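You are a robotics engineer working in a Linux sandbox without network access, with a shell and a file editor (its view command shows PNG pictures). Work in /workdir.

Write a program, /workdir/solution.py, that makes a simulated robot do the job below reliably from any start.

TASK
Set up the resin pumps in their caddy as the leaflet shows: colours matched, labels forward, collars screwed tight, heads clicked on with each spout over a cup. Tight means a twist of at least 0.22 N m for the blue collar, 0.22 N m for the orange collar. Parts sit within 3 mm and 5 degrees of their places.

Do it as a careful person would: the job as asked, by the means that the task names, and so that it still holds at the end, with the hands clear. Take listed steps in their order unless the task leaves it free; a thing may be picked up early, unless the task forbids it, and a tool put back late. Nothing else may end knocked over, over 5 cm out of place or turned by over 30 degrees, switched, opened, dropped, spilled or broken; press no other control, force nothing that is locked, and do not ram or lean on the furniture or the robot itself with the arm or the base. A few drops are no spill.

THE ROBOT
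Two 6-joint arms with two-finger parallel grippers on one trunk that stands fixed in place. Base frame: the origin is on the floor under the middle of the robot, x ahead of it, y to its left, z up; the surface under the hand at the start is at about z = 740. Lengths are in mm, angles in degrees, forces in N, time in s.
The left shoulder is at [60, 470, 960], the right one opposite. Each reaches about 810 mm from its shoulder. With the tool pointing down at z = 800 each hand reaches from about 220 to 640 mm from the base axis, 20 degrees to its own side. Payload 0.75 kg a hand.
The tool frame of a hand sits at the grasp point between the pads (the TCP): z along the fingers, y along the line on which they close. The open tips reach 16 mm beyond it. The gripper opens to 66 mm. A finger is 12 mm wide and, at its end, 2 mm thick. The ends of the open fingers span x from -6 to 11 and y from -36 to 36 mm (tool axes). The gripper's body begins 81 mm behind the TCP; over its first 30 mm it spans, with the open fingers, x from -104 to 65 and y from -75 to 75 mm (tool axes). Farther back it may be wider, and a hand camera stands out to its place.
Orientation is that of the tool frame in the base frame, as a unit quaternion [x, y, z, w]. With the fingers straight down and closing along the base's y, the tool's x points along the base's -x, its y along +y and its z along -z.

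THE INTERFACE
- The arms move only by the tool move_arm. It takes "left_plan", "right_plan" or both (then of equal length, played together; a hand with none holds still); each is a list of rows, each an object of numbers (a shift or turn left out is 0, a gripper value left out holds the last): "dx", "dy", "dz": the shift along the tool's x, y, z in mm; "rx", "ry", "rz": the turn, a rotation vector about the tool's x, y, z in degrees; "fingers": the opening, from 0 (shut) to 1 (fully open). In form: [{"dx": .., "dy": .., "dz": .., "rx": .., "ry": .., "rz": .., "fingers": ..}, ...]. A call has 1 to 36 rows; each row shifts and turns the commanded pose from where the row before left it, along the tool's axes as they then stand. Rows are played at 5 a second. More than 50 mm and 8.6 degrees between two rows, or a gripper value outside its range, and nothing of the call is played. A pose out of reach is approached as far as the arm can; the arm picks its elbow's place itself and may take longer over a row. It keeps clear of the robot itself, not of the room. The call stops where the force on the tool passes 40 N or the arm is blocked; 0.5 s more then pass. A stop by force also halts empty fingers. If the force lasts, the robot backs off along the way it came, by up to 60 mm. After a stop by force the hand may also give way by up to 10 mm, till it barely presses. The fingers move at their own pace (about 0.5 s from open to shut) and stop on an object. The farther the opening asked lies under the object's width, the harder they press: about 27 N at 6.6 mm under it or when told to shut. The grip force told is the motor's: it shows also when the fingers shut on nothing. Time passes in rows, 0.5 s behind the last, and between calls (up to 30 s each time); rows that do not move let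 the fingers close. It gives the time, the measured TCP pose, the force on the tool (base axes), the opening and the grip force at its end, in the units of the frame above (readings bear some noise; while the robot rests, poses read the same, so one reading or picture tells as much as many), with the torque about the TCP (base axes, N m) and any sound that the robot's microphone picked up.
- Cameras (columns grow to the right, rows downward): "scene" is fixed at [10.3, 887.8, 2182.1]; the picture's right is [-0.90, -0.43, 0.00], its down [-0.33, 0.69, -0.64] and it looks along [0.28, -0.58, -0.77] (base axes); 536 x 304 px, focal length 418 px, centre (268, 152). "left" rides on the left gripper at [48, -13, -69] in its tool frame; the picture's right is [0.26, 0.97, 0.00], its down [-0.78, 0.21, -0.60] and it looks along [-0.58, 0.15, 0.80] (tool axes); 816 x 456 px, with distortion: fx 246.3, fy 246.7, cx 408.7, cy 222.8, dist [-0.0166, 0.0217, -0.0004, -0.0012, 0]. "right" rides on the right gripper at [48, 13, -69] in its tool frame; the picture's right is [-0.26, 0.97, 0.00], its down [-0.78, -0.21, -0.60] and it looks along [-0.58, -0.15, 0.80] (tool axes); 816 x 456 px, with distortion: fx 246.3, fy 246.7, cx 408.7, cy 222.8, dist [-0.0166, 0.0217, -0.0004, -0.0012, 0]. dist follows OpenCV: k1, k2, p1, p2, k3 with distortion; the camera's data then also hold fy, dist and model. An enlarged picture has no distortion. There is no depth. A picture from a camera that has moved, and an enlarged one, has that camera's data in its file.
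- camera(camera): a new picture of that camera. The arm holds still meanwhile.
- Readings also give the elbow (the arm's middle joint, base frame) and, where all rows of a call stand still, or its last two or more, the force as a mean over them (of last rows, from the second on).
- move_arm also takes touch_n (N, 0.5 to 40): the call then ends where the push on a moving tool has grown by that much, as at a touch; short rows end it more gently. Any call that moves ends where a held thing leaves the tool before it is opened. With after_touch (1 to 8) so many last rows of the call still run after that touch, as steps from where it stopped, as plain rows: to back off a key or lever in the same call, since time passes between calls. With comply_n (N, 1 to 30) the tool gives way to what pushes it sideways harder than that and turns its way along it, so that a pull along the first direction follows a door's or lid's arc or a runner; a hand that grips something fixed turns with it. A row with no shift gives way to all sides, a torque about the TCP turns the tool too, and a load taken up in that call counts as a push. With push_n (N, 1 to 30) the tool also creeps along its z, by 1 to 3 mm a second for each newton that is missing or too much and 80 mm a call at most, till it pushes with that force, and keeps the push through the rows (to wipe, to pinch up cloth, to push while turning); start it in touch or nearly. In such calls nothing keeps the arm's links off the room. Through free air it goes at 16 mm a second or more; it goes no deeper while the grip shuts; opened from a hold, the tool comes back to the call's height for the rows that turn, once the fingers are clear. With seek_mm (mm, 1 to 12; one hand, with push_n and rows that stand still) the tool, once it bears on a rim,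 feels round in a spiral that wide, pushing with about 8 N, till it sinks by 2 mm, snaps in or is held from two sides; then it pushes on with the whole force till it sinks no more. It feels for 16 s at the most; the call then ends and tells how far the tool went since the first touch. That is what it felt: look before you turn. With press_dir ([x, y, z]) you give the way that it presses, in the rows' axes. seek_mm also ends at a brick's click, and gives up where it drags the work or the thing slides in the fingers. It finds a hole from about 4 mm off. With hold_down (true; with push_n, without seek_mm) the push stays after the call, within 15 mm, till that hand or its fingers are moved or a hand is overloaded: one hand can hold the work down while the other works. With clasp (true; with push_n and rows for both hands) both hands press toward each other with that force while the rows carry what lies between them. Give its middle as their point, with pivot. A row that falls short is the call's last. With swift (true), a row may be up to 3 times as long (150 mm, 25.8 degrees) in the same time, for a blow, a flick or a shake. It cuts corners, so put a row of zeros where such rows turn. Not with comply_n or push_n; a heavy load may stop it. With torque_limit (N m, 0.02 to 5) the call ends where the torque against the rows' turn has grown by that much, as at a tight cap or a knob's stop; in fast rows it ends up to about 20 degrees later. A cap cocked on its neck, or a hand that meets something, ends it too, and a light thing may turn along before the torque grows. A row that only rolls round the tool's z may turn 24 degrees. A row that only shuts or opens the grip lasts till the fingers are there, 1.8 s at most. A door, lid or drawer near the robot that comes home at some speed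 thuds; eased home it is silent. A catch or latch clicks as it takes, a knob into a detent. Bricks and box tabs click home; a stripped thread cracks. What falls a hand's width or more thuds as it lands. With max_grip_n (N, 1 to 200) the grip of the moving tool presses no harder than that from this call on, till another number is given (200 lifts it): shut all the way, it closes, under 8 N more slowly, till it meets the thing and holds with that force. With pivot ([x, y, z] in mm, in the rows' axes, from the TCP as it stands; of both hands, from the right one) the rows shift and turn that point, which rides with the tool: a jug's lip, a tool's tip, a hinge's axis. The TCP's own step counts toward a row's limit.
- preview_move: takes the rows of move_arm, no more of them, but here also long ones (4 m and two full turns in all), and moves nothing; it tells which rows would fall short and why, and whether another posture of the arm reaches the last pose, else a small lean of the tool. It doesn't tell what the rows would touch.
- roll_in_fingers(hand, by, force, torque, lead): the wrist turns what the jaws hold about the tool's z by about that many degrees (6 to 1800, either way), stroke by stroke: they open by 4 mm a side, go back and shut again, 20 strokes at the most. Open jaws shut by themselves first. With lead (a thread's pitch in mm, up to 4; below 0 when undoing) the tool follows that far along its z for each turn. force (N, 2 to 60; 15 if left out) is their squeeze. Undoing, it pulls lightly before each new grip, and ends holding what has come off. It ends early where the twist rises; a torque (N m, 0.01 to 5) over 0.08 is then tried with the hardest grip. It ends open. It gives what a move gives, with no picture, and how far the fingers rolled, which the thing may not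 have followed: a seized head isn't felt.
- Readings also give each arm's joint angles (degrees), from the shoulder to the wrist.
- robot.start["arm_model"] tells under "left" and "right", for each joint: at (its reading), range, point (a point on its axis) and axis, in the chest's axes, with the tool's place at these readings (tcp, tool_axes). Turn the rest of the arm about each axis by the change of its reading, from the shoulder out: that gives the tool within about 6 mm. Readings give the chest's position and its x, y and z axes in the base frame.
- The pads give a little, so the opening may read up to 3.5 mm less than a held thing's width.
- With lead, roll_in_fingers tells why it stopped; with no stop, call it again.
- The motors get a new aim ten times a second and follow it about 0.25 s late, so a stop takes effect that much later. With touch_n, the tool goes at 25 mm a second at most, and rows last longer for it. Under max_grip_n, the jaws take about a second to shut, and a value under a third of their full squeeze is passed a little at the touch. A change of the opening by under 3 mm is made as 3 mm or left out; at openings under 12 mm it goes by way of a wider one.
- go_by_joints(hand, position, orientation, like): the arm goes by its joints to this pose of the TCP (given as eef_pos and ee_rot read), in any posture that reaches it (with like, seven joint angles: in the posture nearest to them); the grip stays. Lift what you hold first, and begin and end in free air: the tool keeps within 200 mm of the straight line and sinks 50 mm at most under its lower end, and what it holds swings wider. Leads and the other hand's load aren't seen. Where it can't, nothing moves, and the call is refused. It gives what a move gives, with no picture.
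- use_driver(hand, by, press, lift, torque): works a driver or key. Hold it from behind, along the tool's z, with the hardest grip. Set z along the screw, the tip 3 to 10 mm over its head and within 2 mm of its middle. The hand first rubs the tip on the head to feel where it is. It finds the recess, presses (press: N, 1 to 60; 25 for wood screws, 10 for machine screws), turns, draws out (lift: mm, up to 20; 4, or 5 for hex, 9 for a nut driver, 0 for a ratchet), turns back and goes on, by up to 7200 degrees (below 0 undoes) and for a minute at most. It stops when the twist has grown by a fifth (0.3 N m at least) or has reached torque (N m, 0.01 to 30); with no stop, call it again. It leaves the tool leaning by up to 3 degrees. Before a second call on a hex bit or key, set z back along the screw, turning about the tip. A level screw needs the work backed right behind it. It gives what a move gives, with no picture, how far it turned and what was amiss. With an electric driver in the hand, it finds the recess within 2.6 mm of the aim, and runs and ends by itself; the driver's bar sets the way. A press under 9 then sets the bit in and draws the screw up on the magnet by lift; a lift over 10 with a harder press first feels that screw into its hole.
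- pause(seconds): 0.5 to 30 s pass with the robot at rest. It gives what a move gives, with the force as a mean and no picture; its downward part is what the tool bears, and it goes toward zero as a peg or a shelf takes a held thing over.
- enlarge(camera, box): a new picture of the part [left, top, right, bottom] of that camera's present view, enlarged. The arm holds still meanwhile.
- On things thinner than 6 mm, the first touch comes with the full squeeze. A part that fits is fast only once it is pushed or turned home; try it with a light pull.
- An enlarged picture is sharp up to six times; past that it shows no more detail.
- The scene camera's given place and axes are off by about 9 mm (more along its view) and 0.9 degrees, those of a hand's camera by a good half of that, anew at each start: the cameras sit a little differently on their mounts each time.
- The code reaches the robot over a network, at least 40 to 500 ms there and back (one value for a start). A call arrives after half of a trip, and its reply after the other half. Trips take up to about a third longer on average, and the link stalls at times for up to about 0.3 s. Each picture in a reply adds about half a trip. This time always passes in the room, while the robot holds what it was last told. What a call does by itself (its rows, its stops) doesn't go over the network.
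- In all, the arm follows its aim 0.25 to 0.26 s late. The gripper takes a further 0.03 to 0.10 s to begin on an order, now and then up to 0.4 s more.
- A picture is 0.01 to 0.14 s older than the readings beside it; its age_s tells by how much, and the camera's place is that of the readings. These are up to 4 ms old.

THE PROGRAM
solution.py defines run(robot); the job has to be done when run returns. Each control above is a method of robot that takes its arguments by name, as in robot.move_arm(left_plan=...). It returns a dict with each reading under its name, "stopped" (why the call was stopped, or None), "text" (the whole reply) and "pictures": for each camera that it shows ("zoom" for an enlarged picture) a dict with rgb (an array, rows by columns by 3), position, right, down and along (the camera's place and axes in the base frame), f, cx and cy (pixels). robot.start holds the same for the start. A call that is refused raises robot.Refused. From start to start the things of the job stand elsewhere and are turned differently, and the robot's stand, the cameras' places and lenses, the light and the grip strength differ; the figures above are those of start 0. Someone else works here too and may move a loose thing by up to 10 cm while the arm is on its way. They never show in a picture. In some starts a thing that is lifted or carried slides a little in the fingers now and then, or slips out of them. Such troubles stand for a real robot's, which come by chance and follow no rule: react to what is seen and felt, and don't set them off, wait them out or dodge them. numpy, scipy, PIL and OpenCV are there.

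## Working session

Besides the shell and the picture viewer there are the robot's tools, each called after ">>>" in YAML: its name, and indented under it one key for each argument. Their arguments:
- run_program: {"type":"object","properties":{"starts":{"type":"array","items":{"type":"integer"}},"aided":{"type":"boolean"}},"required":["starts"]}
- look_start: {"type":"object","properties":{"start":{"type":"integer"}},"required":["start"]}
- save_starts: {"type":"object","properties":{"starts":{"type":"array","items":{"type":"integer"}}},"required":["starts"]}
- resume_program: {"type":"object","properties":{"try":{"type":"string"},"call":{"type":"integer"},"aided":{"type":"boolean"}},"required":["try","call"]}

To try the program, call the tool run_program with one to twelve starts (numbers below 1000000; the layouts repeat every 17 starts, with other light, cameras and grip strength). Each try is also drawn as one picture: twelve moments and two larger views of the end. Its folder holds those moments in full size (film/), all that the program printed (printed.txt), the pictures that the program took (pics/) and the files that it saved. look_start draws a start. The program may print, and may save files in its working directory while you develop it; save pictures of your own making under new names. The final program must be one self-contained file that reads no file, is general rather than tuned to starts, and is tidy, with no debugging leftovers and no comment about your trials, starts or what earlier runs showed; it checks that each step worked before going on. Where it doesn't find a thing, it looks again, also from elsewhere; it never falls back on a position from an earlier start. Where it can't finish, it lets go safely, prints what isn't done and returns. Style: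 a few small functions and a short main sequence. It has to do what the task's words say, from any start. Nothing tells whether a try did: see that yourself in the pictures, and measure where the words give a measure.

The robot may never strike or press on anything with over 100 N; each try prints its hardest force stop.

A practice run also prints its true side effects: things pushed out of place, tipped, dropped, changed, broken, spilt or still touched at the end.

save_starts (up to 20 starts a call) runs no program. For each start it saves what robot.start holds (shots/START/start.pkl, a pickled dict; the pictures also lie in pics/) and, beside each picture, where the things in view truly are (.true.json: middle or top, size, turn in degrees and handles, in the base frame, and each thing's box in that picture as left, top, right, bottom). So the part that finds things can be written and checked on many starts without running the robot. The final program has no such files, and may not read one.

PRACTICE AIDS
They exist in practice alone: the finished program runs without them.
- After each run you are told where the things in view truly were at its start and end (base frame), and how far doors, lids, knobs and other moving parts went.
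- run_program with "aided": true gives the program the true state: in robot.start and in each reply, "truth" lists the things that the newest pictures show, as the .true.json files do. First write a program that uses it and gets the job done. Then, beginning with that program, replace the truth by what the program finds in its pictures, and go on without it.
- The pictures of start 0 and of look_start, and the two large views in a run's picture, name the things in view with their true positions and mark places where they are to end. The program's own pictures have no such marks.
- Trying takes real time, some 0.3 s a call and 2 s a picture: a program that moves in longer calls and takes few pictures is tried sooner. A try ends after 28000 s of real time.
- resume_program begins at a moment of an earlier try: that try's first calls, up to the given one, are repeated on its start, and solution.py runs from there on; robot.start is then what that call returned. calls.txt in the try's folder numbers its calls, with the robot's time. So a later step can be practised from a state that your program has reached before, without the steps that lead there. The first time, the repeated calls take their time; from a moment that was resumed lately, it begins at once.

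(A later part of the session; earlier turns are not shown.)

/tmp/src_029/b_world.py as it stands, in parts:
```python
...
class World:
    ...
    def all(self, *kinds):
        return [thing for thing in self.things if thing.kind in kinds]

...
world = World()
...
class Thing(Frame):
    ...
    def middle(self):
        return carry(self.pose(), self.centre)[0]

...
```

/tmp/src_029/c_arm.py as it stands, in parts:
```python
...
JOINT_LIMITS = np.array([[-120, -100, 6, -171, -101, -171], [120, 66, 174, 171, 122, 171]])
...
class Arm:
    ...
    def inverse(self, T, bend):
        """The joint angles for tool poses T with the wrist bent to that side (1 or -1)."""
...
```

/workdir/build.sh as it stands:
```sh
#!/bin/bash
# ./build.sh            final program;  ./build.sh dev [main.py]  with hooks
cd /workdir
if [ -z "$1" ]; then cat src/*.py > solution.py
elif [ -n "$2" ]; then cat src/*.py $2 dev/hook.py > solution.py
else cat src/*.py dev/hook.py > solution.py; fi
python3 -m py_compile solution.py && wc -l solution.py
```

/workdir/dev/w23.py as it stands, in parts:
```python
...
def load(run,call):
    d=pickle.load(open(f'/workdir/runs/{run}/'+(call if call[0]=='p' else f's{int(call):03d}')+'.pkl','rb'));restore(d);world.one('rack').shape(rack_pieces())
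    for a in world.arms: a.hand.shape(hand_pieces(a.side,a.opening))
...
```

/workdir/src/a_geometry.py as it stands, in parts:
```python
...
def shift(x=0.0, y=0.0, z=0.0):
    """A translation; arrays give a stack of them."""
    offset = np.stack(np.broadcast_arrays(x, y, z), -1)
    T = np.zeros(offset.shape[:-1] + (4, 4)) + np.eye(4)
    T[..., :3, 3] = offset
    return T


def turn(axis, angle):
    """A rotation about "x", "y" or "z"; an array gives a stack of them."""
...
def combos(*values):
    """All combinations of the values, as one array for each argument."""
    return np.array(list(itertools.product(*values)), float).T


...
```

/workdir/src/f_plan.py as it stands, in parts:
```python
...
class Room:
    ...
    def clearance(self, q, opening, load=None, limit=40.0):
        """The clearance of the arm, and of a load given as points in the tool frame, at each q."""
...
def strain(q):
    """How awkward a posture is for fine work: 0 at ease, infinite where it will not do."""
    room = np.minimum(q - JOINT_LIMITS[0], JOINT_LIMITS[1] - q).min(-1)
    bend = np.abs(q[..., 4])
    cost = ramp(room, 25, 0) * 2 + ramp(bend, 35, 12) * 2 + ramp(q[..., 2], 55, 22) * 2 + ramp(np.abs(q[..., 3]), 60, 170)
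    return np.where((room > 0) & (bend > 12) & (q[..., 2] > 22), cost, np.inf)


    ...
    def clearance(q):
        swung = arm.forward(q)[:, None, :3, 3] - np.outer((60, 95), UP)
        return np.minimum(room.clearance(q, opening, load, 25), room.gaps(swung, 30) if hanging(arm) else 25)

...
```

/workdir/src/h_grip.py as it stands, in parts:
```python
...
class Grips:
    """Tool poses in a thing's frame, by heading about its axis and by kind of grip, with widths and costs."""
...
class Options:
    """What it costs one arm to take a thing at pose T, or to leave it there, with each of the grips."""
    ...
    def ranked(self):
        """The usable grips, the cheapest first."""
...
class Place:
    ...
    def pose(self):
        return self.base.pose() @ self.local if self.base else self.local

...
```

```bash
cd /workdir; cat src/f_plan.py; grep -n "def in_work_area" -A8 src/*.py
```

```text
# ---------------------------------------------------------------- reach and clearance

PADDING = 8


@functools.cache
def hand_balls(side, opening, padding):
    """Balls (x, y, z, radius) that cover a hand; the fingertips may come closer to things than the rest."""
    balls = []
    for piece in hand_pieces(side, opening):
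        gap, radius = (7, max(padding, 0) / 4 - 4.5) if piece.colour == "finger" else (3 * max(padding, 4), padding)
        balls += [(*point, radius) for point in piece.skin(gap)]
    return np.array(balls)


def arm_cloud(arm):
    """Points on the hand, forearm and upper arm."""
    links, limb = arm.links(arm.joints()), [(30, 0), (30, FOREARM + 30)]
    return np.vstack([carry(arm.pose(), arm.hand.cloud), carry(links[2], lathe(limb, "robot", FLANGE, 8).skin(20)),
                      carry(links[1], lathe(limb, "robot", np.eye(4), 8).skin(20))])


class Room:
    """What one arm has to keep clear of, leaving out the things named; the other arm may be about to descend."""

    def __init__(self, arm, *without, padding=PADDING, descent=0):
        self.arm, self.padding, other = arm, padding, arm.other()
        things = world.solids(arm.hand, arm.held, other.hand, *without)
        clouds = [carry(thing.pose(), thing.cloud) for thing in things] + [np.zeros((1, 3))]
        if other.hand not in without:
            clouds += list(arm_cloud(other) - np.linspace((0, 0, 0), descent * UP, 1 + int(descent / 15))[:, None])
        self.tree = cKDTree(np.vstack(clouds), balanced_tree=False, compact_nodes=False)
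        planes = [piece.planes @ inv(thing.pose()) for thing in things for piece in thing.pieces] + [np.array([(0, 0, 1, 0)])]
        self.planes, self.firsts = np.vstack(planes), np.cumsum([0] + [len(some) for some in planes[:-1]])
        surveyed = all(thing.known for thing in world.all("rack", "bottle"))
        self.floor = TABLE if surveyed else TABLE + 165

    def gaps(self, points, radii=0.0, limit=40.0):
        """The least clearance, up to limit, of each stack of balls."""
        near = self.tree.query(points, distance_upper_bound=limit + np.max(radii))[0]
        close = near < 7
        outside = np.maximum.reduceat(points[close] @ self.planes[:, :3].T + self.planes[:, 3], self.firsts, axis=1)
        near[close] = np.minimum(near[close], outside.min(1))
        x, y, z = np.moveaxis(points, -1, 0)
        robot = np.minimum(np.maximum(x - STAND_FRONT, z - STAND_TOP), np.hypot(x - MAST_X, y) - MAST_RADIUS)
        return np.minimum((np.min([near, robot, z - self.floor, 720 - np.abs(y)], axis=0) - radii).min(-1), limit)

    def clearance(self, q, opening, load=None, limit=40.0):
        """The clearance of the arm, and of a load given as points in the tool frame, at each q."""
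        links, balls = self.arm.links(q), hand_balls(self.arm.side, round(opening), self.padding)
        if load is not None:
            balls = np.vstack([balls, np.c_[load, np.ones(len(load))]])
        forearm = carry(links[2], np.linspace((0, 0, 0), (FOREARM, 0, 0), 7))
        return np.minimum(self.gaps(carry(links[-1], balls[:, :3]), balls[:, 3], limit), self.gaps(forearm, 45, limit))


def load_points(thing, in_hand):
    return carry(in_hand, thing.cloud[::len(thing.cloud) // 150 + 1]) if thing else None


def strain(q):
    """How awkward a posture is for fine work: 0 at ease, infinite where it will not do."""
    room = np.minimum(q - JOINT_LIMITS[0], JOINT_LIMITS[1] - q).min(-1)
    bend = np.abs(q[..., 4])
    cost = ramp(room, 25, 0) * 2 + ramp(bend, 35, 12) * 2 + ramp(q[..., 2], 55, 22) * 2 + ramp(np.abs(q[..., 3]), 60, 170)
    return np.where((room > 0) & (bend > 12) & (q[..., 2] > 22), cost, np.inf)


def travel(a, b):
    return norm((a - b) * (1, 1, 1, 0.7, 0.7, 0.5), axis=-1)


def postures(arm, *stages):
    """For stacks of poses that follow each other closely: the best joint angles of each, and their strain."""
    q = np.array([[arm.inverse(T, bend) for T in stages] for bend in (1, -1)])
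    cost = strain(q).max(1)
    cost[np.abs(np.diff(q, axis=1)).max((1, 3), initial=0) > 60] = np.inf
    best, each = cost.argmin(0), np.arange(cost.shape[1])
    return np.swapaxes(q[best, :, each], 0, 1), cost[best, each]


def joint_path(stops):
    """Joint angles along straight lines through the stops; while the wrist is almost straight, only its bend changes."""
    corners, bend = [stops[0]], np.eye(6)[4]
    for a, b in zip(stops, stops[1:]):
        if a[4] * b[4] < 0 or min(abs(a[4]), abs(b[4])) < 12:
            before, after = np.maximum(np.abs([a[4], b[4]]) - 12, 1e-6)
            middle = a + (b - a) * before / (before + after)
            corners += [middle + bend * (np.clip(end[4], -12, 12) - middle[4]) for end in (a, b)]
        corners.append(b)
    return np.vstack([np.linspace(a, b, int(travel(a, b) / 1.5) + 2)[1:] for a, b in zip(corners, corners[1:])])


def dangles(thing, grips):
    """Whether these grips take a bottle by its neck, so that it swings if the hand tips."""
    return (thing.kind == "bottle") & (norm(grips[..., :3, 3] - BOTTLE_WEIGHT, axis=-1) > 45)


def hanging(arm):
    return arm.held and dangles(arm.held, inv(arm.held.local)) and arm.held.pose()[2, 2] > 0.8


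def levelled(arm, q, axis):
    """These postures with the tool turned about its grasp point so that an axis of it is upright; NaN where it cannot be."""
    poses = arm.forward(q)
    poses[..., :3, :3] = aligning((poses[..., :3, :3] * axis[..., None, :]).sum(-1), UP)[..., :3, :3] @ poses[..., :3, :3]
    level = arm.inverse(poses, np.sign(q[..., 4]))
    return np.where((level > JOINT_LIMITS[0]) & (level < JOINT_LIMITS[1]), level, np.nan)


def route(arm, goal, opening):
    """Joint angles that lead clear of everything to goal, rising on the way where that is needed."""
    start, room = arm.joints(), Room(arm)
    load = load_points(arm.held, arm.held and arm.held.local)
    raised = [np.array([0, -lift, 0.3 * lift, 0, 0, 0]) for lift in (0, 6, 14, 26, 42)]
    vias = sorted(([start + a, goal + b] for a in raised for b in raised),
                  key=lambda via: travel(via[0], start) + travel(via[1], goal))
    scatter = raised[2] + np.random.default_rng(0).normal(size=(300, 2, 6)) * (14, 14, 18, 25, 25, 25)
    vias += list(np.array([start, goal]) + scatter[np.argsort(travel(scatter, 0).sum(1))])

    def clearance(q):
        swung = arm.forward(q)[:, None, :3, 3] - np.outer((60, 95), UP)
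        return np.minimum(room.clearance(q, opening, load, 25), room.gaps(swung, 30) if hanging(arm) else 25)

    ends = clearance(np.array([start, goal]))
    for level, margin, via in itertools.product((True, False)[not hanging(arm):], (22, 10), vias):
        path = joint_path(np.vstack([start, np.clip(via, *JOINT_LIMITS), goal]))
        path = levelled(arm, path, arm.held.local[:3, 2]) if level else path
        if np.all(np.abs(np.diff(np.vstack([start, path, goal]), axis=0)) < 8):
            need = np.minimum(np.minimum(ends[0] + travel(path, start) - 4, ends[1] + travel(path, goal) - 4), margin)
            if all(np.all(clearance(path[k::5]) >= need[k::5]) for k in range(min(5, len(path)))):
                return path
    raise Trouble(f"no clear way for the {arm.name} arm")


def follow_range(arm, room, poses, posture, opening):
    """The joint angles for as many of these tool poses as the arm can go through from a posture."""
    path = arm.inverse(poses, np.sign(posture[4]))
    good = np.isfinite(strain(path)) & (np.abs(np.diff(np.vstack([posture, path]), axis=0)).max(1) < 25)
    path = path[:np.r_[good, False].argmin()]
    return path[:np.r_[room.clearance(path, opening) > 6, False].argmin()] if len(path) else path


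def go(arm, goal, opening=None):
    """Moves to these joint angles; the fingers keep their grip, or take this opening on the way."""
    for _ in range(5):
        if abs(arm.readings[4]) < 5:
            bend_wrist(arm, np.sign(goal[4]))
        path = route(arm, goal, max(arm.opening, opening or 0))
        stopped = follow(arm, path, *((28, 6.5) if arm.held else (40, 8.2)), opening=opening)
        if stopped and stopped != FELL_SHORT:
            raise Trouble(f"the {arm.name} arm was stopped: {stopped}")
        if travel(arm.joints(), goal) < 12:
            return
    raise Trouble(f"the {arm.name} arm did not get there")


def park(arm):
    goal = arm.inverse(shift(270, 480 * arm.side, 1000) @ turn("y", 180), 1)
    if travel(arm.joints(), goal) > 10:
        go(arm, goal)


def viewpoints(arm, target, distance, slant, unlike=(), thing=None, descent=0):
    """Postures that show target from about this distance and slant, unlike the directions named: each (cost, posture) beats the last."""
    heading, tilt, roll, far = combos(range(0, 360, 20), (3, 18, 32, 46, 60, 72), range(0, 360, 30), (1, 1.3, 1.7, 2.3))
    sight = shift(*target) @ turn("z", heading) @ turn("y", 180 - tilt) @ turn("z", roll) @ shift(z=-distance * far)
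    (q,), cost = postures(arm, sight @ turn("x", -22) @ inv(arm.camera.local))
    cost = cost / 2 + np.abs(tilt - slant) / 15 + (far - 1) * 3 + travel(q, arm.joints()) / 70
    for direction in unlike:
        cost += 4 * ramp(angle_between(sight[:, :3, 2], direction), 50, 0)
    idle = () if arm.other().held else (arm.other().hand,)
    room, load = Room(arm, *idle, descent=descent), load_points(arm.held, arm.held and arm.held.local)
    marks = thing.marks(30) if thing else np.array([target])
    others, least = posed(world.solids(thing, arm.held, arm.hand, *idle)), np.inf
    for k in np.argsort(cost):
        if cost[k] < least and room.clearance(q[k], FULL_OPENING, load) > 25:
            eye = sight[k, :3, 3]
            hidden = np.mean(cast(eye, unit(marks - eye), others)[0] < norm(marks - eye, axis=1) - 8)
            if cost[k] + 6 * hidden < least:
                least = cost[k] + 6 * hidden
                yield least, q[k]


src/d_vision.py:93:def in_work_area(points):
src/d_vision.py-94-    return np.all((points[..., :2] > WORK_AREA[0]) & (points[..., :2] < WORK_AREA[1]), axis=-1)
src/d_vision.py-95-
src/d_vision.py-96-
src/d_vision.py-97-def photograph(arm, points):
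src/d_vision.py-98-    """An enlarged picture from this hand's camera that takes in these points, as far as it can."""
src/d_vision.py-99-    view = world.robot.start["pictures"][arm.name]
src/d_vision.py-100-    whole = Picture(arm, view["rgb"], view["f"], (view["cx"], view["cy"]))
src/d_vision.py-101-    pixels = whole.pixels(points).clip(0, whole.size)
```

```bash
cd /workdir; cat > dev/w33.py <<'E'
from w23 import *
load('026_start12','p053')
for b in world.all('bottle'): print(b,b.middle(),b.pose()[:3,2],b.pose()[:3,3])
b=max(world.all('bottle'),key=lambda b:b.middle()[0])
lean = np.arange(-90, 91, 10)
grips = Grips(shift(z=14) @ turn("y", lean), 0 * lean + 56, 0.0, (0, 90, 180, 270))
for arm in world.arms:
    o=Options(arm,b,b.pose(),10,grips)
    print(arm.name,np.isfinite(o.costs).sum(),[(g,round(o.costs[g],1)) for g in o.ranked()])
    o=Options(arm,b,b.pose(),10,grips)
    for g in zip(*np.nonzero(np.isfinite(o.costs))):
        print(g,lean[g[1]],round(o.costs[g],1),o.room.clearance(o.q[1][g],66,limit=16), (b.pose()@grips.poses[g])[:3,2].round(2), (b.pose()@grips.poses[g])[:3,1].round(2))
E
cd dev; python3 w33.py
```

```text
blue bottle [652.2 -29.  764.5] [0.3 0.9 0. ] [630.9 -89.4 763. ]
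bottle [636.8 397.1 768.5] [0.4 0.9 0. ] [611.7 338.2 765.4]
left 0 []
right 0 []
```

```bash
cd /workdir; ls runs | tail -20; dev/ls_ 031_start12 | tail -30
```

```text
028_start45
028_start46
028_start48
028_start49
028_start50
029_start34
029_start36
029_start37
029_start38
029_start39
029_start41
029_start42
029_start43
029_start44
029_start48
029_start49
029_start50
030_start49
031_start12
032_start12

[0] install bottle [3] refit 1 [3] SITS orange bottle [549.7 11. 90.1 -11. ] [3] plan 8.6 left w56.0 h180 lean-120 at[0. 0. 55.] w27.4 h45 lean-70 at[0. 0. 119.] [284. -102.5 756. ] [12] hand_over left 27.4 [31] SITS vague orange bottle [0. 0.3 0. ] [54] ease -0.1 [59] SITS orange bottle [0.9 -0.2 0.3 -0.2] 
[59] install blue bottle [61] SITS blue bottle [236.5 8.3 89. 100.1] [61] plan none [61] plan none [61] plan none [75] ease 13.9 [80] refit 0 [82] SITS blue bottle [235. 9.2 89.6 45.1] [82] plan none [82] plan none [82] plan none [95] ease 14.1 [100] refit 0 [102] SITS blue bottle [234.7 8.9 89.5 49.4] [102] plan none [102] plan none [102] plan none [117] ease 14.1 [122] refit 0 [124] SITS blue bottle [234.8 9.1 89.5 45.6] [124] plan none [124] plan none [124] plan none [137] ease 13.8 [142] refit 0 [144] SITS blue bottle [234.6 9.5 89.7 28.9] [144] plan none [144] plan none [144] plan none [157] ease 14.2 
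[160] !! install the blue bottle does not get to its place [160] recover 
[160] install orange bottle [162] SITS orange bottle [1.2 -0.2 0.4 -0.2] 
[162] install blue bottle [164] refit 0 [166] SITS blue bottle [234.6 9.2 89.6 47.2] [166] plan none [166] plan none [166] plan none [178] ease 14.2 [183] refit 0 [185] SITS blue bottle [234.6 8.9 89.5 43.2] [185] plan none [185] plan none [185] plan none [199] ease 13.8 [204] refit 0 [206] SITS blue bottle [234.1 9.2 89.7 35.4] [206] plan none [206] plan none [206] plan none [219] ease 14.0 [224] refit 0 [226] SITS blue bottle [234.3 9.1 89.7 38.2] [226] plan none [226] plan none [226] plan none [239] ease 13.8 [244] refit 0 [246] SITS blue bottle [234.3 9.3 89.7 33.1] [246] plan none [246] plan none [246] plan none [261] ease 13.8 
[264] !! install the blue bottle does not get to its place [264] recover 
[264] install orange bottle [266] SITS orange bottle [1.2 -0.2 0.3 -0.3] 
[266] install blue bottle [268] refit 0 [270] SITS blue bottle [233.9 9.5 89.8 14.2] [270] plan none [270] plan none [270] plan none [283] ease 14.1 [288] refit 0 [290] SITS blue bottle [234.2 9. 89.6 37.8] [290] plan none [290] plan none [290] plan none [305] ease 14.1 [310] refit 0 [312] SITS blue bottle [234.2 8.9 89.5 43.2] [312] plan none [312] plan none [312] plan none [326] ease 13.7 [331] refit 0 [333] SITS blue bottle [233.9 8.8 89.6 37.7] [333] plan none [333] plan none [333] plan none [346] ease 14.0 [351] refit 0 [353] SITS blue bottle [233.9 8.9 89.6 39. ] [353] plan none [353] plan none [353] plan none [368] ease 14.3 
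[371] !! install the blue bottle does not get to its place [371] recover 
[371] install orange bottle [373] SITS orange bottle [1.3 -0.3 0.4 -0.4] 
[373] install blue bottle [375] refit 0 [377] SITS blue bottle [233.8 9.3 89.7 29.5] [377] plan none [377] plan none [377] plan none [390] ease 13.9 [395] refit 0 [397] SITS blue bottle [233.4 9. 89.6 38.2] [397] plan none [397] plan none [397] plan none [411] ease 14.0 [416] refit 0 [418] SITS blue bottle [233.5 8.9 89.7 37.7] [418] plan none [418] plan none [418] plan none [432] ease 14.0 [437] refit 0 [439] SITS blue bottle [233.2 9.2 89.7 30.5] [439] plan none [439] plan none [439] plan none [452] ease 14.0 [457] refit 0 [459] SITS blue bottle [233.2 9.1 89.7 38.1] [459] plan none [459] plan none [459] plan none [474] ease 13.9 
[477] !! install the blue bottle does not get to its place [477] recover [477] real 590 
```

```bash
cd /workdir; cat src/a_geometry.py | sed -n 100,241p
```

```text
# ---------------------------------------------------------------- solid models

def ball_around(points):
    centre = (points.min(0) + points.max(0)) / 2
    return centre, norm(points - centre, axis=1).max()


class Piece:
    """A convex solid of one colour."""

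    def __init__(self, corners, colour):
        self.corners, self.colour = np.array(corners, float), colour
        hull = ConvexHull(self.corners)
        self.planes = np.unique(hull.equations.round(4), axis=0)
        self.faces = self.corners[hull.simplices]
        self.centre, self.radius = ball_around(self.corners)

    def skin(self, gap):
        """Points on the surface, about this far apart."""
        points = []
        for face in self.faces:
            a, b, c = np.roll(face, -norm(face[[1, 2, 0]] - face[[2, 0, 1]], axis=1).argmin(), 0)
            along = np.linspace(0, 1, int(2 * max(norm(b - a), norm(c - a)) / gap) + 2)
            across = np.linspace(0, 1, int(2 * norm(c - b) / gap) + 2)
            points.append(a + along[:, None, None] * (b - a + across[:, None] * (c - b)))
        points = np.vstack([self.corners] + [p.reshape(-1, 3) for p in points])
        return points[np.unique(np.round(points / gap), axis=0, return_index=True)[1]]


def box(xs, ys, zs, colour, bevel=0.0):
    corners = combos(xs, ys, zs).T
    if not bevel:
        return Piece(corners, colour)
    outward = np.sign(corners - corners.mean(0))[:, None]
    rounding = unit(combos((0, 1), (0, 1), (0, 1)).T[1:]) - 1
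    return Piece((corners[:, None] + outward * bevel * rounding).reshape(-1, 3), colour)


def lathe(profile, colour, at=np.eye(4), sides=32):
    """A body of revolution about z through the (radius, height) pairs."""
    rings = turn("z", np.arange(sides) * 360 / sides)
    corners = carry(rings, [(1.003 * r, 0, z) for r, z in profile]).reshape(-1, 3)
    return Piece(carry(at, corners), colour)


def hole(radius, z, at=np.eye(4)):
    return lathe([(radius, z - 0.02), (radius, z + 0.02)], "hole", at)


def rod(start, end, radius, colour, round_end=False):
    way = np.subtract(end, start)
    dome = [(0.87 * radius, norm(way) + 0.5 * radius), (0.5 * radius, norm(way) + 0.87 * radius)]
    profile = [(radius, 0), (radius, norm(way))] + (dome if round_end else [])
    return lathe(profile, colour, shift(*start) @ aligning(UP, way), 20)


POCKET = {"blue": (-55, 28), "orange": (55, 28)}
RING = {"blue": (-55, -34), "orange": (55, -34)}
RACK_HOLE = {"blue": (40, 75, 132), "orange": (-40, 75, 132)}
FINGER = [(16, (-2.3, 7.7), (-0.06, 1.58)), (-22, (-16, 15.3), (3.75, 18.4)),
          (-45, (-26, 28), (5, 28)), (-73, (-20, 20), (5, 30))]
FINGERTIPS = np.array([2.7, 0, 16])
CADDY_FLOOR, POCKET_RIM, BOTTLE_HEIGHT, STEM_TOP = 16, 40, 128, 35.8
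BOTTLE_WEIGHT = (0, 0, 55)
LABEL = np.array([(-23.0, -28, 30), (23, -28, 30), (23, -28, 98), (-23, -28, 98)])


def caddy_pieces():
    pieces = [box((-110, 110), (-75, 75), (0, CADDY_FLOOR), "dark", 2)]
    span, height = np.array([-33.5, 33.5]), (CADDY_FLOOR, POCKET_RIM)
    for colour in COLOURS:
        x, y = POCKET[colour]
        for wall in (np.array([-33.5, -28.75]), np.array([28.75, 33.5])):
            pieces += [box(x + wall, y + span, height, colour), box(x + span, y + wall, height, colour)]
        at = shift(*RING[colour])
        pieces += [lathe([(21, CADDY_FLOOR), (21, 24)], "white", at), hole(16.4, 24, at)]
    return pieces


def board_pieces():
    return [box((-100, 100), (-110, 110), (0, 8), "wood")]


def rack_pieces(*hanging):
    """The pump rack, with the tops of the pumps of these colours."""
    pieces = board_pieces() + [box((-75, 75), (55, 95), (114, 132), "wood")]
    pieces += [Piece(piece.corners + RACK_HOLE[colour], colour) for colour in hanging for piece in pump_pieces(colour)[:3]]
    pieces += [box(xs, (55, 95), (8, 114), "wood") for xs in ((-75, -65), (65, 75))]
    for x in (-15, 60):
        pieces += [lathe([(4, 8), (4, 30)], "wood", shift(x, -54), 12),
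                   box((x - 8, x + 8), (-17, -11), (8, 32), "wood")]
    return pieces


def leaflet_pieces():
    return [Piece([(x, y + back, z) for x in (-210, 210) for y, z in ((-96.5, 0), (45, 263))
                   for back in (0, 3)], "paper")]


def bottle_pieces(colour=None, face=0):
    """A bottle, with a label of this colour on one of its four faces if that is known."""
    label = carry(turn("z", 90 * face), np.vstack([LABEL, LABEL - (0, 0.2, 0)]))
    return [box((-28, 28), (-28, 28), (0, 108.5), "cream", 4.4),
            lathe([(13.7, 108.5), (13.7, 125.5), (13.2, BOTTLE_HEIGHT)], "cream"),
            hole(10.4, BOTTLE_HEIGHT)] + ([Piece(label, colour)] if colour else [])


def pump_pieces(colour):
    return [lathe([(13, 0), (13, 1.6)], colour), lathe([(7, 1.6), (7, 15)], colour),
            lathe([(4, 15), (4, 35.3), (3.5, STEM_TOP)], colour),
            lathe([(3, -41), (9, -32), (9, 0)], "tube"), lathe([(1.2, -120), (3, -117.5), (3, -41)], "tube", sides=16)]


def collar_pieces(colour):
    return [lathe([(17.85, 0), (17.85, 16.4), (17, 17.5)], colour), hole(7.6, 17.5), hole(14.5, 0)]


def head_pieces(colour):
    return [lathe([(8.5, 0), (8.5, 12.5)], colour), hole(5.1, 0),
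            lathe([(8.5, 12.5), (13, 15.4), (13, 21.5), (11.8, 25)], colour),
            rod((8, 0, 20.2), (58.2, 0, 18), 3.5, colour, round_end=True),
            rod((58.2, 0, 18), (62.4, 0, 7.8), 3.5, colour)]


def cup_pieces():
    return [lathe([(13.8, 0), (19, 42.3)], "yellow")]


def hand_pieces(side, opening):
    """Fingers, rail, motor, wrist, camera and housing of the hand on this side of the robot."""
    housing = [(x, y, z) for y in (-23, 23) for x, z in ((-100, -102), (-114, -126), (-74, -153), (-56, -122))]
    pieces = [box((-22, 26), (-75, 75), (-99, -73), "robot"), box((-60, 24), (-25, 25), (-142, -99), "robot"),
              lathe([(36, -230), (36, -142)], "robot", sides=8), Piece(housing, "robot"),
              box((40, 65), (-13 * side - 12, -13 * side + 12), (-92, -70), "robot")]
    for sign in (-1, 1):
        sections = [[(x, sign * (y + opening / 2), z) for x in xs for y in ys] for z, xs, ys in FINGER]
        pieces += [Piece(sections[0] + sections[1], "finger"), Piece(sum(sections[1:], []), "robot")]
    return pieces
```

```bash
cd /workdir; cat >> dev/w33.py <<'E'
arm=world.arms[1]
print(b.pose().round(2))
for h in range(4):
  for k in range(0,len(lean),2):
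    T=b.pose()@grips.poses[h,k]
    if T[2,2]<0.05 and abs(T[2,1])<.5: print(h,lean[k],T[:3,2].round(2),T[:3,0].round(2),[ (arm.inverse(T,s).round(0),strain(arm.inverse(T,s))) for s in (1,-1)])
print(JOINT_LIMITS)
E
cd dev; python3 w33.py; sed -n 1,100p ../src/c_arm.py
```

```text
blue bottle [652.2 -29.  764.5] [0.3 0.9 0. ] [630.9 -89.4 763. ]
bottle [636.8 397.1 768.5] [0.4 0.9 0. ] [611.7 338.2 765.4]
left 0 []
right 0 []
[[ -0.   -0.9   0.3 630.9]
 [  0.    0.3   0.9 -89.4]
 [ -1.    0.    0.  763. ]
 [  0.    0.    0.    1. ]]
0 10 [ 0.3  0.9 -0.1] [-0.1 -0.1 -1. ] [(array([  22.,   78.,   48.,  109.,   52., -128.]), array(inf)), (array([ 22.,  78.,  48., -71., -52.,  52.]), array(inf))]
0 30 [ 0.3  0.8 -0.5] [-0.2 -0.5 -0.9] [(array([  24.,   71.,   48.,   78.,   41., -101.]), array(inf)), (array([  24.,   71.,   48., -102.,  -41.,   79.]), array(inf))]
0 50 [ 0.2  0.6 -0.8] [-0.3 -0.7 -0.7] [(array([ 27.,  75.,  28.,  37.,  51., -60.]), array(inf)), (array([  27.,   75.,   28., -143.,  -51.,  120.]), array(inf))]
0 70 [ 0.1  0.3 -0.9] [-0.3 -0.9 -0.4] [(array([30., nan, nan, nan, nan, nan]), array(inf)), (array([30., nan, nan, nan, nan, nan]), array(inf))]
0 90 [-0.  0. -1.] [-0.3 -0.9 -0. ] [(array([34., nan, nan, nan, nan, nan]), array(inf)), (array([34., nan, nan, nan, nan, nan]), array(inf))]
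2 -90 [-0.  0. -1.] [0.3 0.9 0. ] [(array([34., nan, nan, nan, nan, nan]), array(inf)), (array([34., nan, nan, nan, nan, nan]), array(inf))]
2 -70 [ 0.1  0.3 -0.9] [0.3 0.9 0.4] [(array([30., nan, nan, nan, nan, nan]), array(inf)), (array([30., nan, nan, nan, nan, nan]), array(inf))]
2 -50 [ 0.2  0.6 -0.8] [0.3 0.7 0.7] [(array([ 27.,  75.,  28.,  37.,  51., 120.]), array(inf)), (array([  27.,   75.,   28., -143.,  -51.,  -60.]), array(inf))]
2 -30 [ 0.3  0.8 -0.5] [0.2 0.5 0.9] [(array([24., 71., 48., 78., 41., 79.]), array(inf)), (array([  24.,   71.,   48., -102.,  -41., -101.]), array(inf))]
2 -10 [ 0.3  0.9 -0.1] [0.1 0.1 1. ] [(array([ 22.,  78.,  48., 109.,  52.,  52.]), array(inf)), (array([  22.,   78.,   48.,  -71.,  -52., -128.]), array(inf))]
[[-120 -100    6 -171 -101 -171]
 [ 120   66  174  171  122  171]]
# ---------------------------------------------------------------- the arms

UPPER_ARM, FOREARM, HAND = (59.55, 300.0), 300.0, 199.7
JOINT_LIMITS = np.array([[-120, -100, 6, -171, -101, -171], [120, 66, 174, 171, 122, 171]])
JOINT_PLAY = np.array([0.24, 0.65, 0.34, 0.08, 0.1, 0.25])
JOINT_STIFFNESS = np.radians([43, 265, 227, 78, 37, 10.4])
FULL_OPENING = 66.0
FLANGE = turn("y", 90)
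FELL_SHORT = "out of reach"


class Arm:
    """One arm, with the errors of its joint readings as unknowns of the filter.

    Each joint has a fixed offset and one that wanders with the posture, and
    shoulder, elbow and wrist sag under the weight that they hold out.
    """
    OFFSET, WANDER, SAG = [0.8, 1.0, 1.2, 2.5, 2.5, 2.5], [0.08, 0.12, 0.12, 0.2, 0.2, 0.2], [0.5] * 3

    def __init__(self, name, side):
        self.name, self.side = name, side
        self.shoulder = np.array([60.0, 470 * side, 960])
        self.block = world.enrol(self, self.OFFSET + self.WANDER + self.SAG)
        self.errors = np.zeros(15)
        right, along = np.array([0.2555 * side, 0.9668, 0]), unit(np.array([-0.5763, 0.1523 * side, 0.8029]))
        right = unit(right - along * (along @ right))
        self.mount = shift(47.7, -12.6 * side, -68.9)
        self.mount[:3, :3] = np.c_[right, np.cross(along, right), along]
        self.camera = Frame(self, self.mount, spread(4.5, 0.5))
        self.hand = Thing("hand", hand_pieces(side, FULL_OPENING))
        self.hand.put(np.eye(4), np.zeros(6))
        self.hand.parent, self.opening = self, FULL_OPENING
        self.held = self.width = self.readings = self.grey = None
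        self.play, self.lead = JOINT_PLAY, np.zeros(6)
        self.note(world.robot.start)

    def links(self, q):
        """The frames of the six joints and of the tool, at angles q or a stack of them."""
        q = np.moveaxis(q, -1, 0)
        waist = shift(*self.shoulder) @ turn("z", q[0])
        shoulder = waist @ turn("y", q[1])
        elbow = shoulder @ shift(UPPER_ARM[0], 0, UPPER_ARM[1]) @ turn("y", q[2] - 90)
        roll = elbow @ shift(FOREARM) @ turn("x", q[3])
        bend = roll @ turn("y", q[4])
        spin = bend @ turn("x", q[5])
        return waist, shoulder, elbow, roll, bend, spin, spin @ shift(HAND) @ FLANGE

    def forward(self, q):
        return self.links(q)[-1]

    def inverse(self, T, bend):
        """The joint angles for tool poses T with the wrist bent to that side (1 or -1)."""
        x, y, z = np.moveaxis(T[..., :3, 3] - HAND * T[..., :3, 2] - self.shoulder, -1, 0)
        upper, span = np.hypot(*UPPER_ARM), np.sqrt(x * x + y * y + z * z)
        with np.errstate(invalid="ignore"):
            lift = np.arccos((upper ** 2 + span ** 2 - FOREARM ** 2) / (2 * upper * span))
            fold = np.arccos((span ** 2 - upper ** 2 - FOREARM ** 2) / (2 * upper * FOREARM))
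        rise = np.arctan2(z, np.hypot(x, y)) + lift
        waist, pitch = np.degrees(np.arctan2(y, x)), np.degrees(fold - rise)
        shoulder = np.degrees(np.arctan2(*UPPER_ARM[::-1]) - rise)
        M = turn("y", -pitch) @ turn("z", -waist) @ T @ FLANGE.T
        wrist = [np.arctan2(bend * M[..., 1, 0], -bend * M[..., 2, 0]), bend * np.arccos(M[..., 0, 0].clip(-1, 1)),
                 np.arctan2(bend * M[..., 0, 1], bend * M[..., 0, 2])]
        return np.stack([waist, shoulder, pitch + 90 - shoulder, *np.degrees(wrist)], -1)

    def error_map(self, q):
        """How the unknowns make up the error of each joint reading."""
        links = self.links(q)
        lever = [(links[-1][:3, 3] - links[j][:3, 3]) @ np.cross(links[j][:3, 1], UP) for j in (1, 2, 4)]
        sag = np.zeros((6, 3))
        sag[(1, 2, 4), (0, 1, 2)] = np.divide(lever, (600, 400, HAND))
        return np.c_[np.eye(6), np.eye(6), sag]

    def joints(self):
        """The true joint angles, as far as they are known."""
        return self.readings + self.to_joints @ self.errors

    def pose(self):
        if self.true_pose is None:
            self.true_pose = self.forward(self.joints()) @ self.leftover
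        return self.true_pose

    def screws(self, at=(0, 0, 0)):
        """How a degree of each joint shifts this point and turns the tool, in base axes."""
        links = shift(*np.negative(at)) @ self.links(self.joints())
        return np.transpose([adjoint(T)[:, axis] for T, axis in zip(links, (5, 4, 4, 3, 4, 3))])

    def jacobian(self):
        J = np.zeros((6, len(world.covariance)))
        J[:, self.block] = self.screws() @ self.to_joints
        return J

    def nudge(self, step):
        self.errors, self.true_pose = self.errors + step, None

    def note(self, reply):
        """Takes in the readings of a reply."""
        angles = np.delete(reply[self.name + "_joint angles"], 2) * np.array([-self.side, 1, 1] + [-self.side, 1, -self.side])
        if self.readings is not None:
            self.let_wander(norm(angles - self.readings))
```

```bash
cd /workdir; cat > dev/w33.py <<'E'
from w23 import *
load('026_start12','p053')
b=min(world.all('bottle'),key=lambda b:b.middle()[1])
aside, lean, short = combos((-15,0,15), range(-90, 91, 10), (0, 12))
grips = Grips(shift(aside, 0, 14) @ turn("y", lean) @ shift(z=-short), 0 * lean + 56, short/6+abs(aside)/15, (0, 90, 180, 270))
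for arm in world.arms:
    o=Options(arm,b,b.pose(),10,grips)
    print(arm.name,np.isfinite(o.costs).sum(),[(g,aside[g[1]],lean[g[1]],short[g[1]],o.q[1][g].round(),round(o.costs[g],1)) for g in o.ranked()])
print([ (j['range']) for j in world.robot.start['arm_model']['right']['joints']] if 'joints' in world.robot.start['arm_model']['right'] else world.robot.start['arm_model']['right'])
E
cd dev; python3 w33.py 2>&1 | cut -c1-1500
```

```text
left 0 []
right 4 []
{'at': [30.7, 4.87, 0.0, 83.42, 0.03, 92.97, 30.47], 'range': [[-175.0, 175.0], [-104.0, 70.0], [0.0, 0.0], [2.0, 178.0], [-175.0, 175.0], [-105.0, 126.0], [-175.0, 175.0]], 'point': [[60.0, -470.0, -48.0], [60.0, -470.0, 0.0], [60.0, -470.0, 0.0], [132.9, -426.7, 293.9], [304.8, -324.6, 299.8], [390.8, -273.6, 302.8], [388.8, -274.7, 198.1]], 'axis': [[0.0, 0.0, 1.0], [-0.5105, 0.8599, 0.0], [0.0, 0.0, 0.0], [-0.5105, 0.8599, 0.0], [0.8595, 0.5102, 0.0298], [-0.5105, 0.8599, 0.0006], [-0.0193, -0.0107, -0.9998]], 'slides': [False, False, False, False, False, False, False], 'tcp': [387.0, -275.8, 103.1], 'tool_axes': [[-0.9998, -0.0031, 0.0185], [-0.0033, 0.9999, -0.0107], [-0.0185, -0.0107, -0.9998]]}
```

```bash
cd /workdir; ./build.sh dev; cat dev/hook.py
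```

```text
2519 solution.py

# ======================= development hooks (not part of the final program)
import pickle, time, traceback, sys
np.set_printoptions(precision=1, suppress=True, linewidth=200)
DEV = dict(log=open("log.txt", "w"), n=0, truth={}, t0=time.time(), time=0, calls=0)
def log(*a):
    print(f"[{DEV['calls']} t{DEV['time']:.0f}]", *a, file=DEV["log"], flush=True)
def snapshot():
    out = []
    for f in world.frames:
        d = {k: v for k, v in f.__dict__.items() if k in ("local", "known", "colour", "kind", "errors", "readings", "to_joints", "leftover", "opening", "grey", "labels", "name", "width", "lead", "play", "fast")}
        d["parent"] = world.frames.index(f.parent) if getattr(f, "parent", None) else None
        d["held"] = world.frames.index(f.held) if getattr(f, "held", None) else None
        out.append(d)
    return dict(frames=out, P=world.covariance.astype(np.float64), truth=dict(DEV["truth"]))
class Spy:
    def __init__(s, robot):
        s.robot, s.start, s.Refused = robot, robot.start, robot.Refused
        s.keep(robot.start)
    def keep(s, r):
        ts = r.get("truth") or []
        for name in {t["name"] for t in ts}:
            new = [t for t in ts if t["name"] == name]
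            if name == "dosing cup" and len(new) == 1:
                old = DEV["truth"].get(name, [])
                new += sorted(old, key=lambda t: -norm(np.subtract(t["centre"], new[0]["centre"])))[:len(old) > 1 or (len(old) == 1 and norm(np.subtract(old[0]["centre"], new[0]["centre"])) > 30)]
            DEV["truth"][name] = new
    def __getattr__(s, name):
        def call(**k):
            r = getattr(s.robot, name)(**k)
            if name == "preview_move":
                DEV["calls"] += 0; log("    preview", r["text"][:90]); return r
            DEV["calls"] += 1; DEV["time"] = r.get("time", DEV["time"]); s.keep(r); DEV["reply"] = r
            DEV.setdefault("all", []).append((name, k, {a: b for a, b in r.items() if a not in ("pictures", "truth")}))
            if name != "enlarge":
                h = k.get("hand") or ("left" if "left_plan" in k else "right")
                extra = " | ".join(l for l in r["text"].split("\n") if not l.startswith(("time", "left_", "right_", "chest", "picture", "scene", "Picture")) and "joints allow" not in l and "stops so far" not in l)[:700]
                log("   ", name, h, len(k.get(h + "_plan", ())), {a: b for a, b in k.items() if "plan" not in a}, r[h + "_eef_pos"], "F", r[h + "_force"], "w", r[h + "_gripper_width"], f"Tz {world.arms[h == 'right'].pose()[:3, 2] @ r[h + '_ft_torque']:.2f} q6 {r[h + '_joint angles'][6]}" * (DEV.get("tz", 0)), extra)
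            return r
        return call
_photograph = photograph
def photograph(arm, points):
    p = _photograph(arm, points); DEV["n"] += 1; p.n = DEV["n"]
    d = DEV["reply"]["pictures"]["zoom"]
    pickle.dump(dict(snapshot(), jpg=cv2.imencode(".jpg", np.ascontiguousarray(d["rgb"][..., ::-1]), [cv2.IMWRITE_JPEG_QUALITY, 96, cv2.IMWRITE_JPEG_SAMPLING_FACTOR, cv2.IMWRITE_JPEG_SAMPLING_FACTOR_444])[1], f=p.f, centre=p.centre, arm=arm.name, call=DEV["calls"]), open(f"p{p.n:03d}.pkl", "wb"))
    log("PIC", p.n, arm.name, "f", round(p.f))
    return p
TRUE_NAME = {"caddy": "pump caddy", "rack": "pump board", "board": "bottle board", "leaflet": "leaflet", "cup": "dosing cup", "blue cup": "dosing cup", "orange cup": "dosing cup", "blue bottle": "square resin bottle", "orange bottle": "square hardener bottle", "blue head": "blue pump head", "orange head": "orange pump head"}
def truth_error(thing, T=None):
    T = thing.pose() if T is None else T
    names = ["square resin bottle", "square hardener bottle"] if str(thing) == "bottle" else [TRUE_NAME.get(str(thing), str(thing))]
    ts = [t for n in names for t in DEV["truth"].get(n, [])]
    if not ts: return ""
    m = carry(T, thing.centre)[0]; t = min(ts, key=lambda t: norm(m - t["centre"]))
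    return f"err {m - t['centre']} tilt {angle_between(T[:3, 2], UP):.0f}/{t['tilt']} yaw {yaw_of(T):.0f}/{t['yaw']:.0f}"
_fine = fine_step
def fine_step(arm, point, move, *a, **k):
    if not k: log("      fine", np.array(move), f"z {carry(arm.pose(), point)[0, 2]:.1f}")
    return _fine(arm, point, move, *a, **k)
_fuse = World.fuse
def fuse(self, residual, noise):
    fit = getattr(residual, "__self__", None)
    if fit is None: return _fuse(self, residual, noise)
    s = fit.surprise(); _fuse(self, residual, noise)
    if fit.thing.kind != "hand": log("  fused", fit.thing, f"q {fit.quality:.2f} seen {fit.seen:.2f} chi {s:.0f}", truth_error(fit.thing))
World.fuse = fuse
def traced(name):
    f = globals()[name]
    def g(*a, **k):
        show = lambda v: getattr(v, "name", None) or (str(v) if isinstance(v, (Thing, str, int, float)) else "")
        t = time.process_time()
        if name in MARK: pickle.dump(snapshot(), open(f"s{DEV['calls']:03d}.pkl", "wb"))
        if name != "settle": log(">>", name, *[show(v) for v in a])
        try: r = f(*a, **k)
        except Trouble as e:
            log("!!", name, e); raise
        if name == "plan_transfer" and r[1] is None: log("<< plan none")
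        elif name == "plan_transfer": log("<< plan", round(r[0], 1), r[1].arm.name, describe(r[1].grips, r[2]), r[3] and describe(r[1].grips, r[3]), r[4].pose()[:3, 3], f"cpu {time.process_time() - t:.1f}")
        elif name in ("ease_down", "settle", "refit"): log("<<", name, r if r is None else round(r, 1))
        return r
    globals()[name] = g
def describe(g, k):
    T = g.poses[k]; return f"w{g.widths[k[1]]} h{k[0] * 15} lean{angle_between(T[:3, 2], -UP) * (1 if T[2, 0] < 0 else -1):.0f} at{T[:3, 3]}"
MARK = ("bring_caddy", "install", "tighten", "click_on", "aim_spout")
for name in MARK + ("plan_transfer", "pick_up", "hand_over", "set_down", "locate", "let_go", "settle", "recover", "ease_down", "wiggle", "call_watcher", "refit", "drag_caddy", "scan", "draw_out"):
    if name in globals(): traced(name)
def resume(robot, path):
    """world as it was at a mark of an earlier try"""
    robot.start["pictures"] = dict(robot.start.get("pictures") or {})
    for n in ("left", "right"):
        if n not in robot.start["pictures"]: robot.start["pictures"][n] = dict(rgb=np.zeros((456, 816, 3), np.uint8), f=246.3, cx=408.7, cy=222.8)
    furnish(robot); d = pickle.loads(path)
    for p in world.all("pump"): p.seats[world.one("rack")] = shift(*RACK_HOLE[p.colour])
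    for f, v in zip(world.frames, d["frames"]):
        v = dict(v); p, h = v.pop("parent"), v.pop("held"); f.__dict__.update(v)
        if isinstance(f, Arm): f.held = world.frames[h] if h else None; f.true_pose = None; f.hand.shape(hand_pieces(f.side, f.opening))
        else: f.parent = world.frames[p] if p is not None else None
    world.covariance = d["P"].copy(); world.one("rack").shape(rack_pieces()); DEV["truth"].update(d["truth"])
    for b in world.all("bottle"): b.shape(bottle_pieces(*label_of(b)))
    for arm in world.arms:
        if arm.name + "_joint angles" in robot.start: arm.note(robot.start)
_run = run
def run(robot):
    try: _run(Spy(robot))
    except Exception:
        log(traceback.format_exc()); print(traceback.format_exc()[-900:])
    pickle.dump(snapshot(), open("end.pkl", "wb")); pickle.dump((DEV.get("all"), {a: b for a, b in robot.start.items() if a != "pictures"}), open("calls.pkl", "wb"))
    log("real", round(time.time() - DEV["t0"]), "cpu", round(time.process_time()))
```

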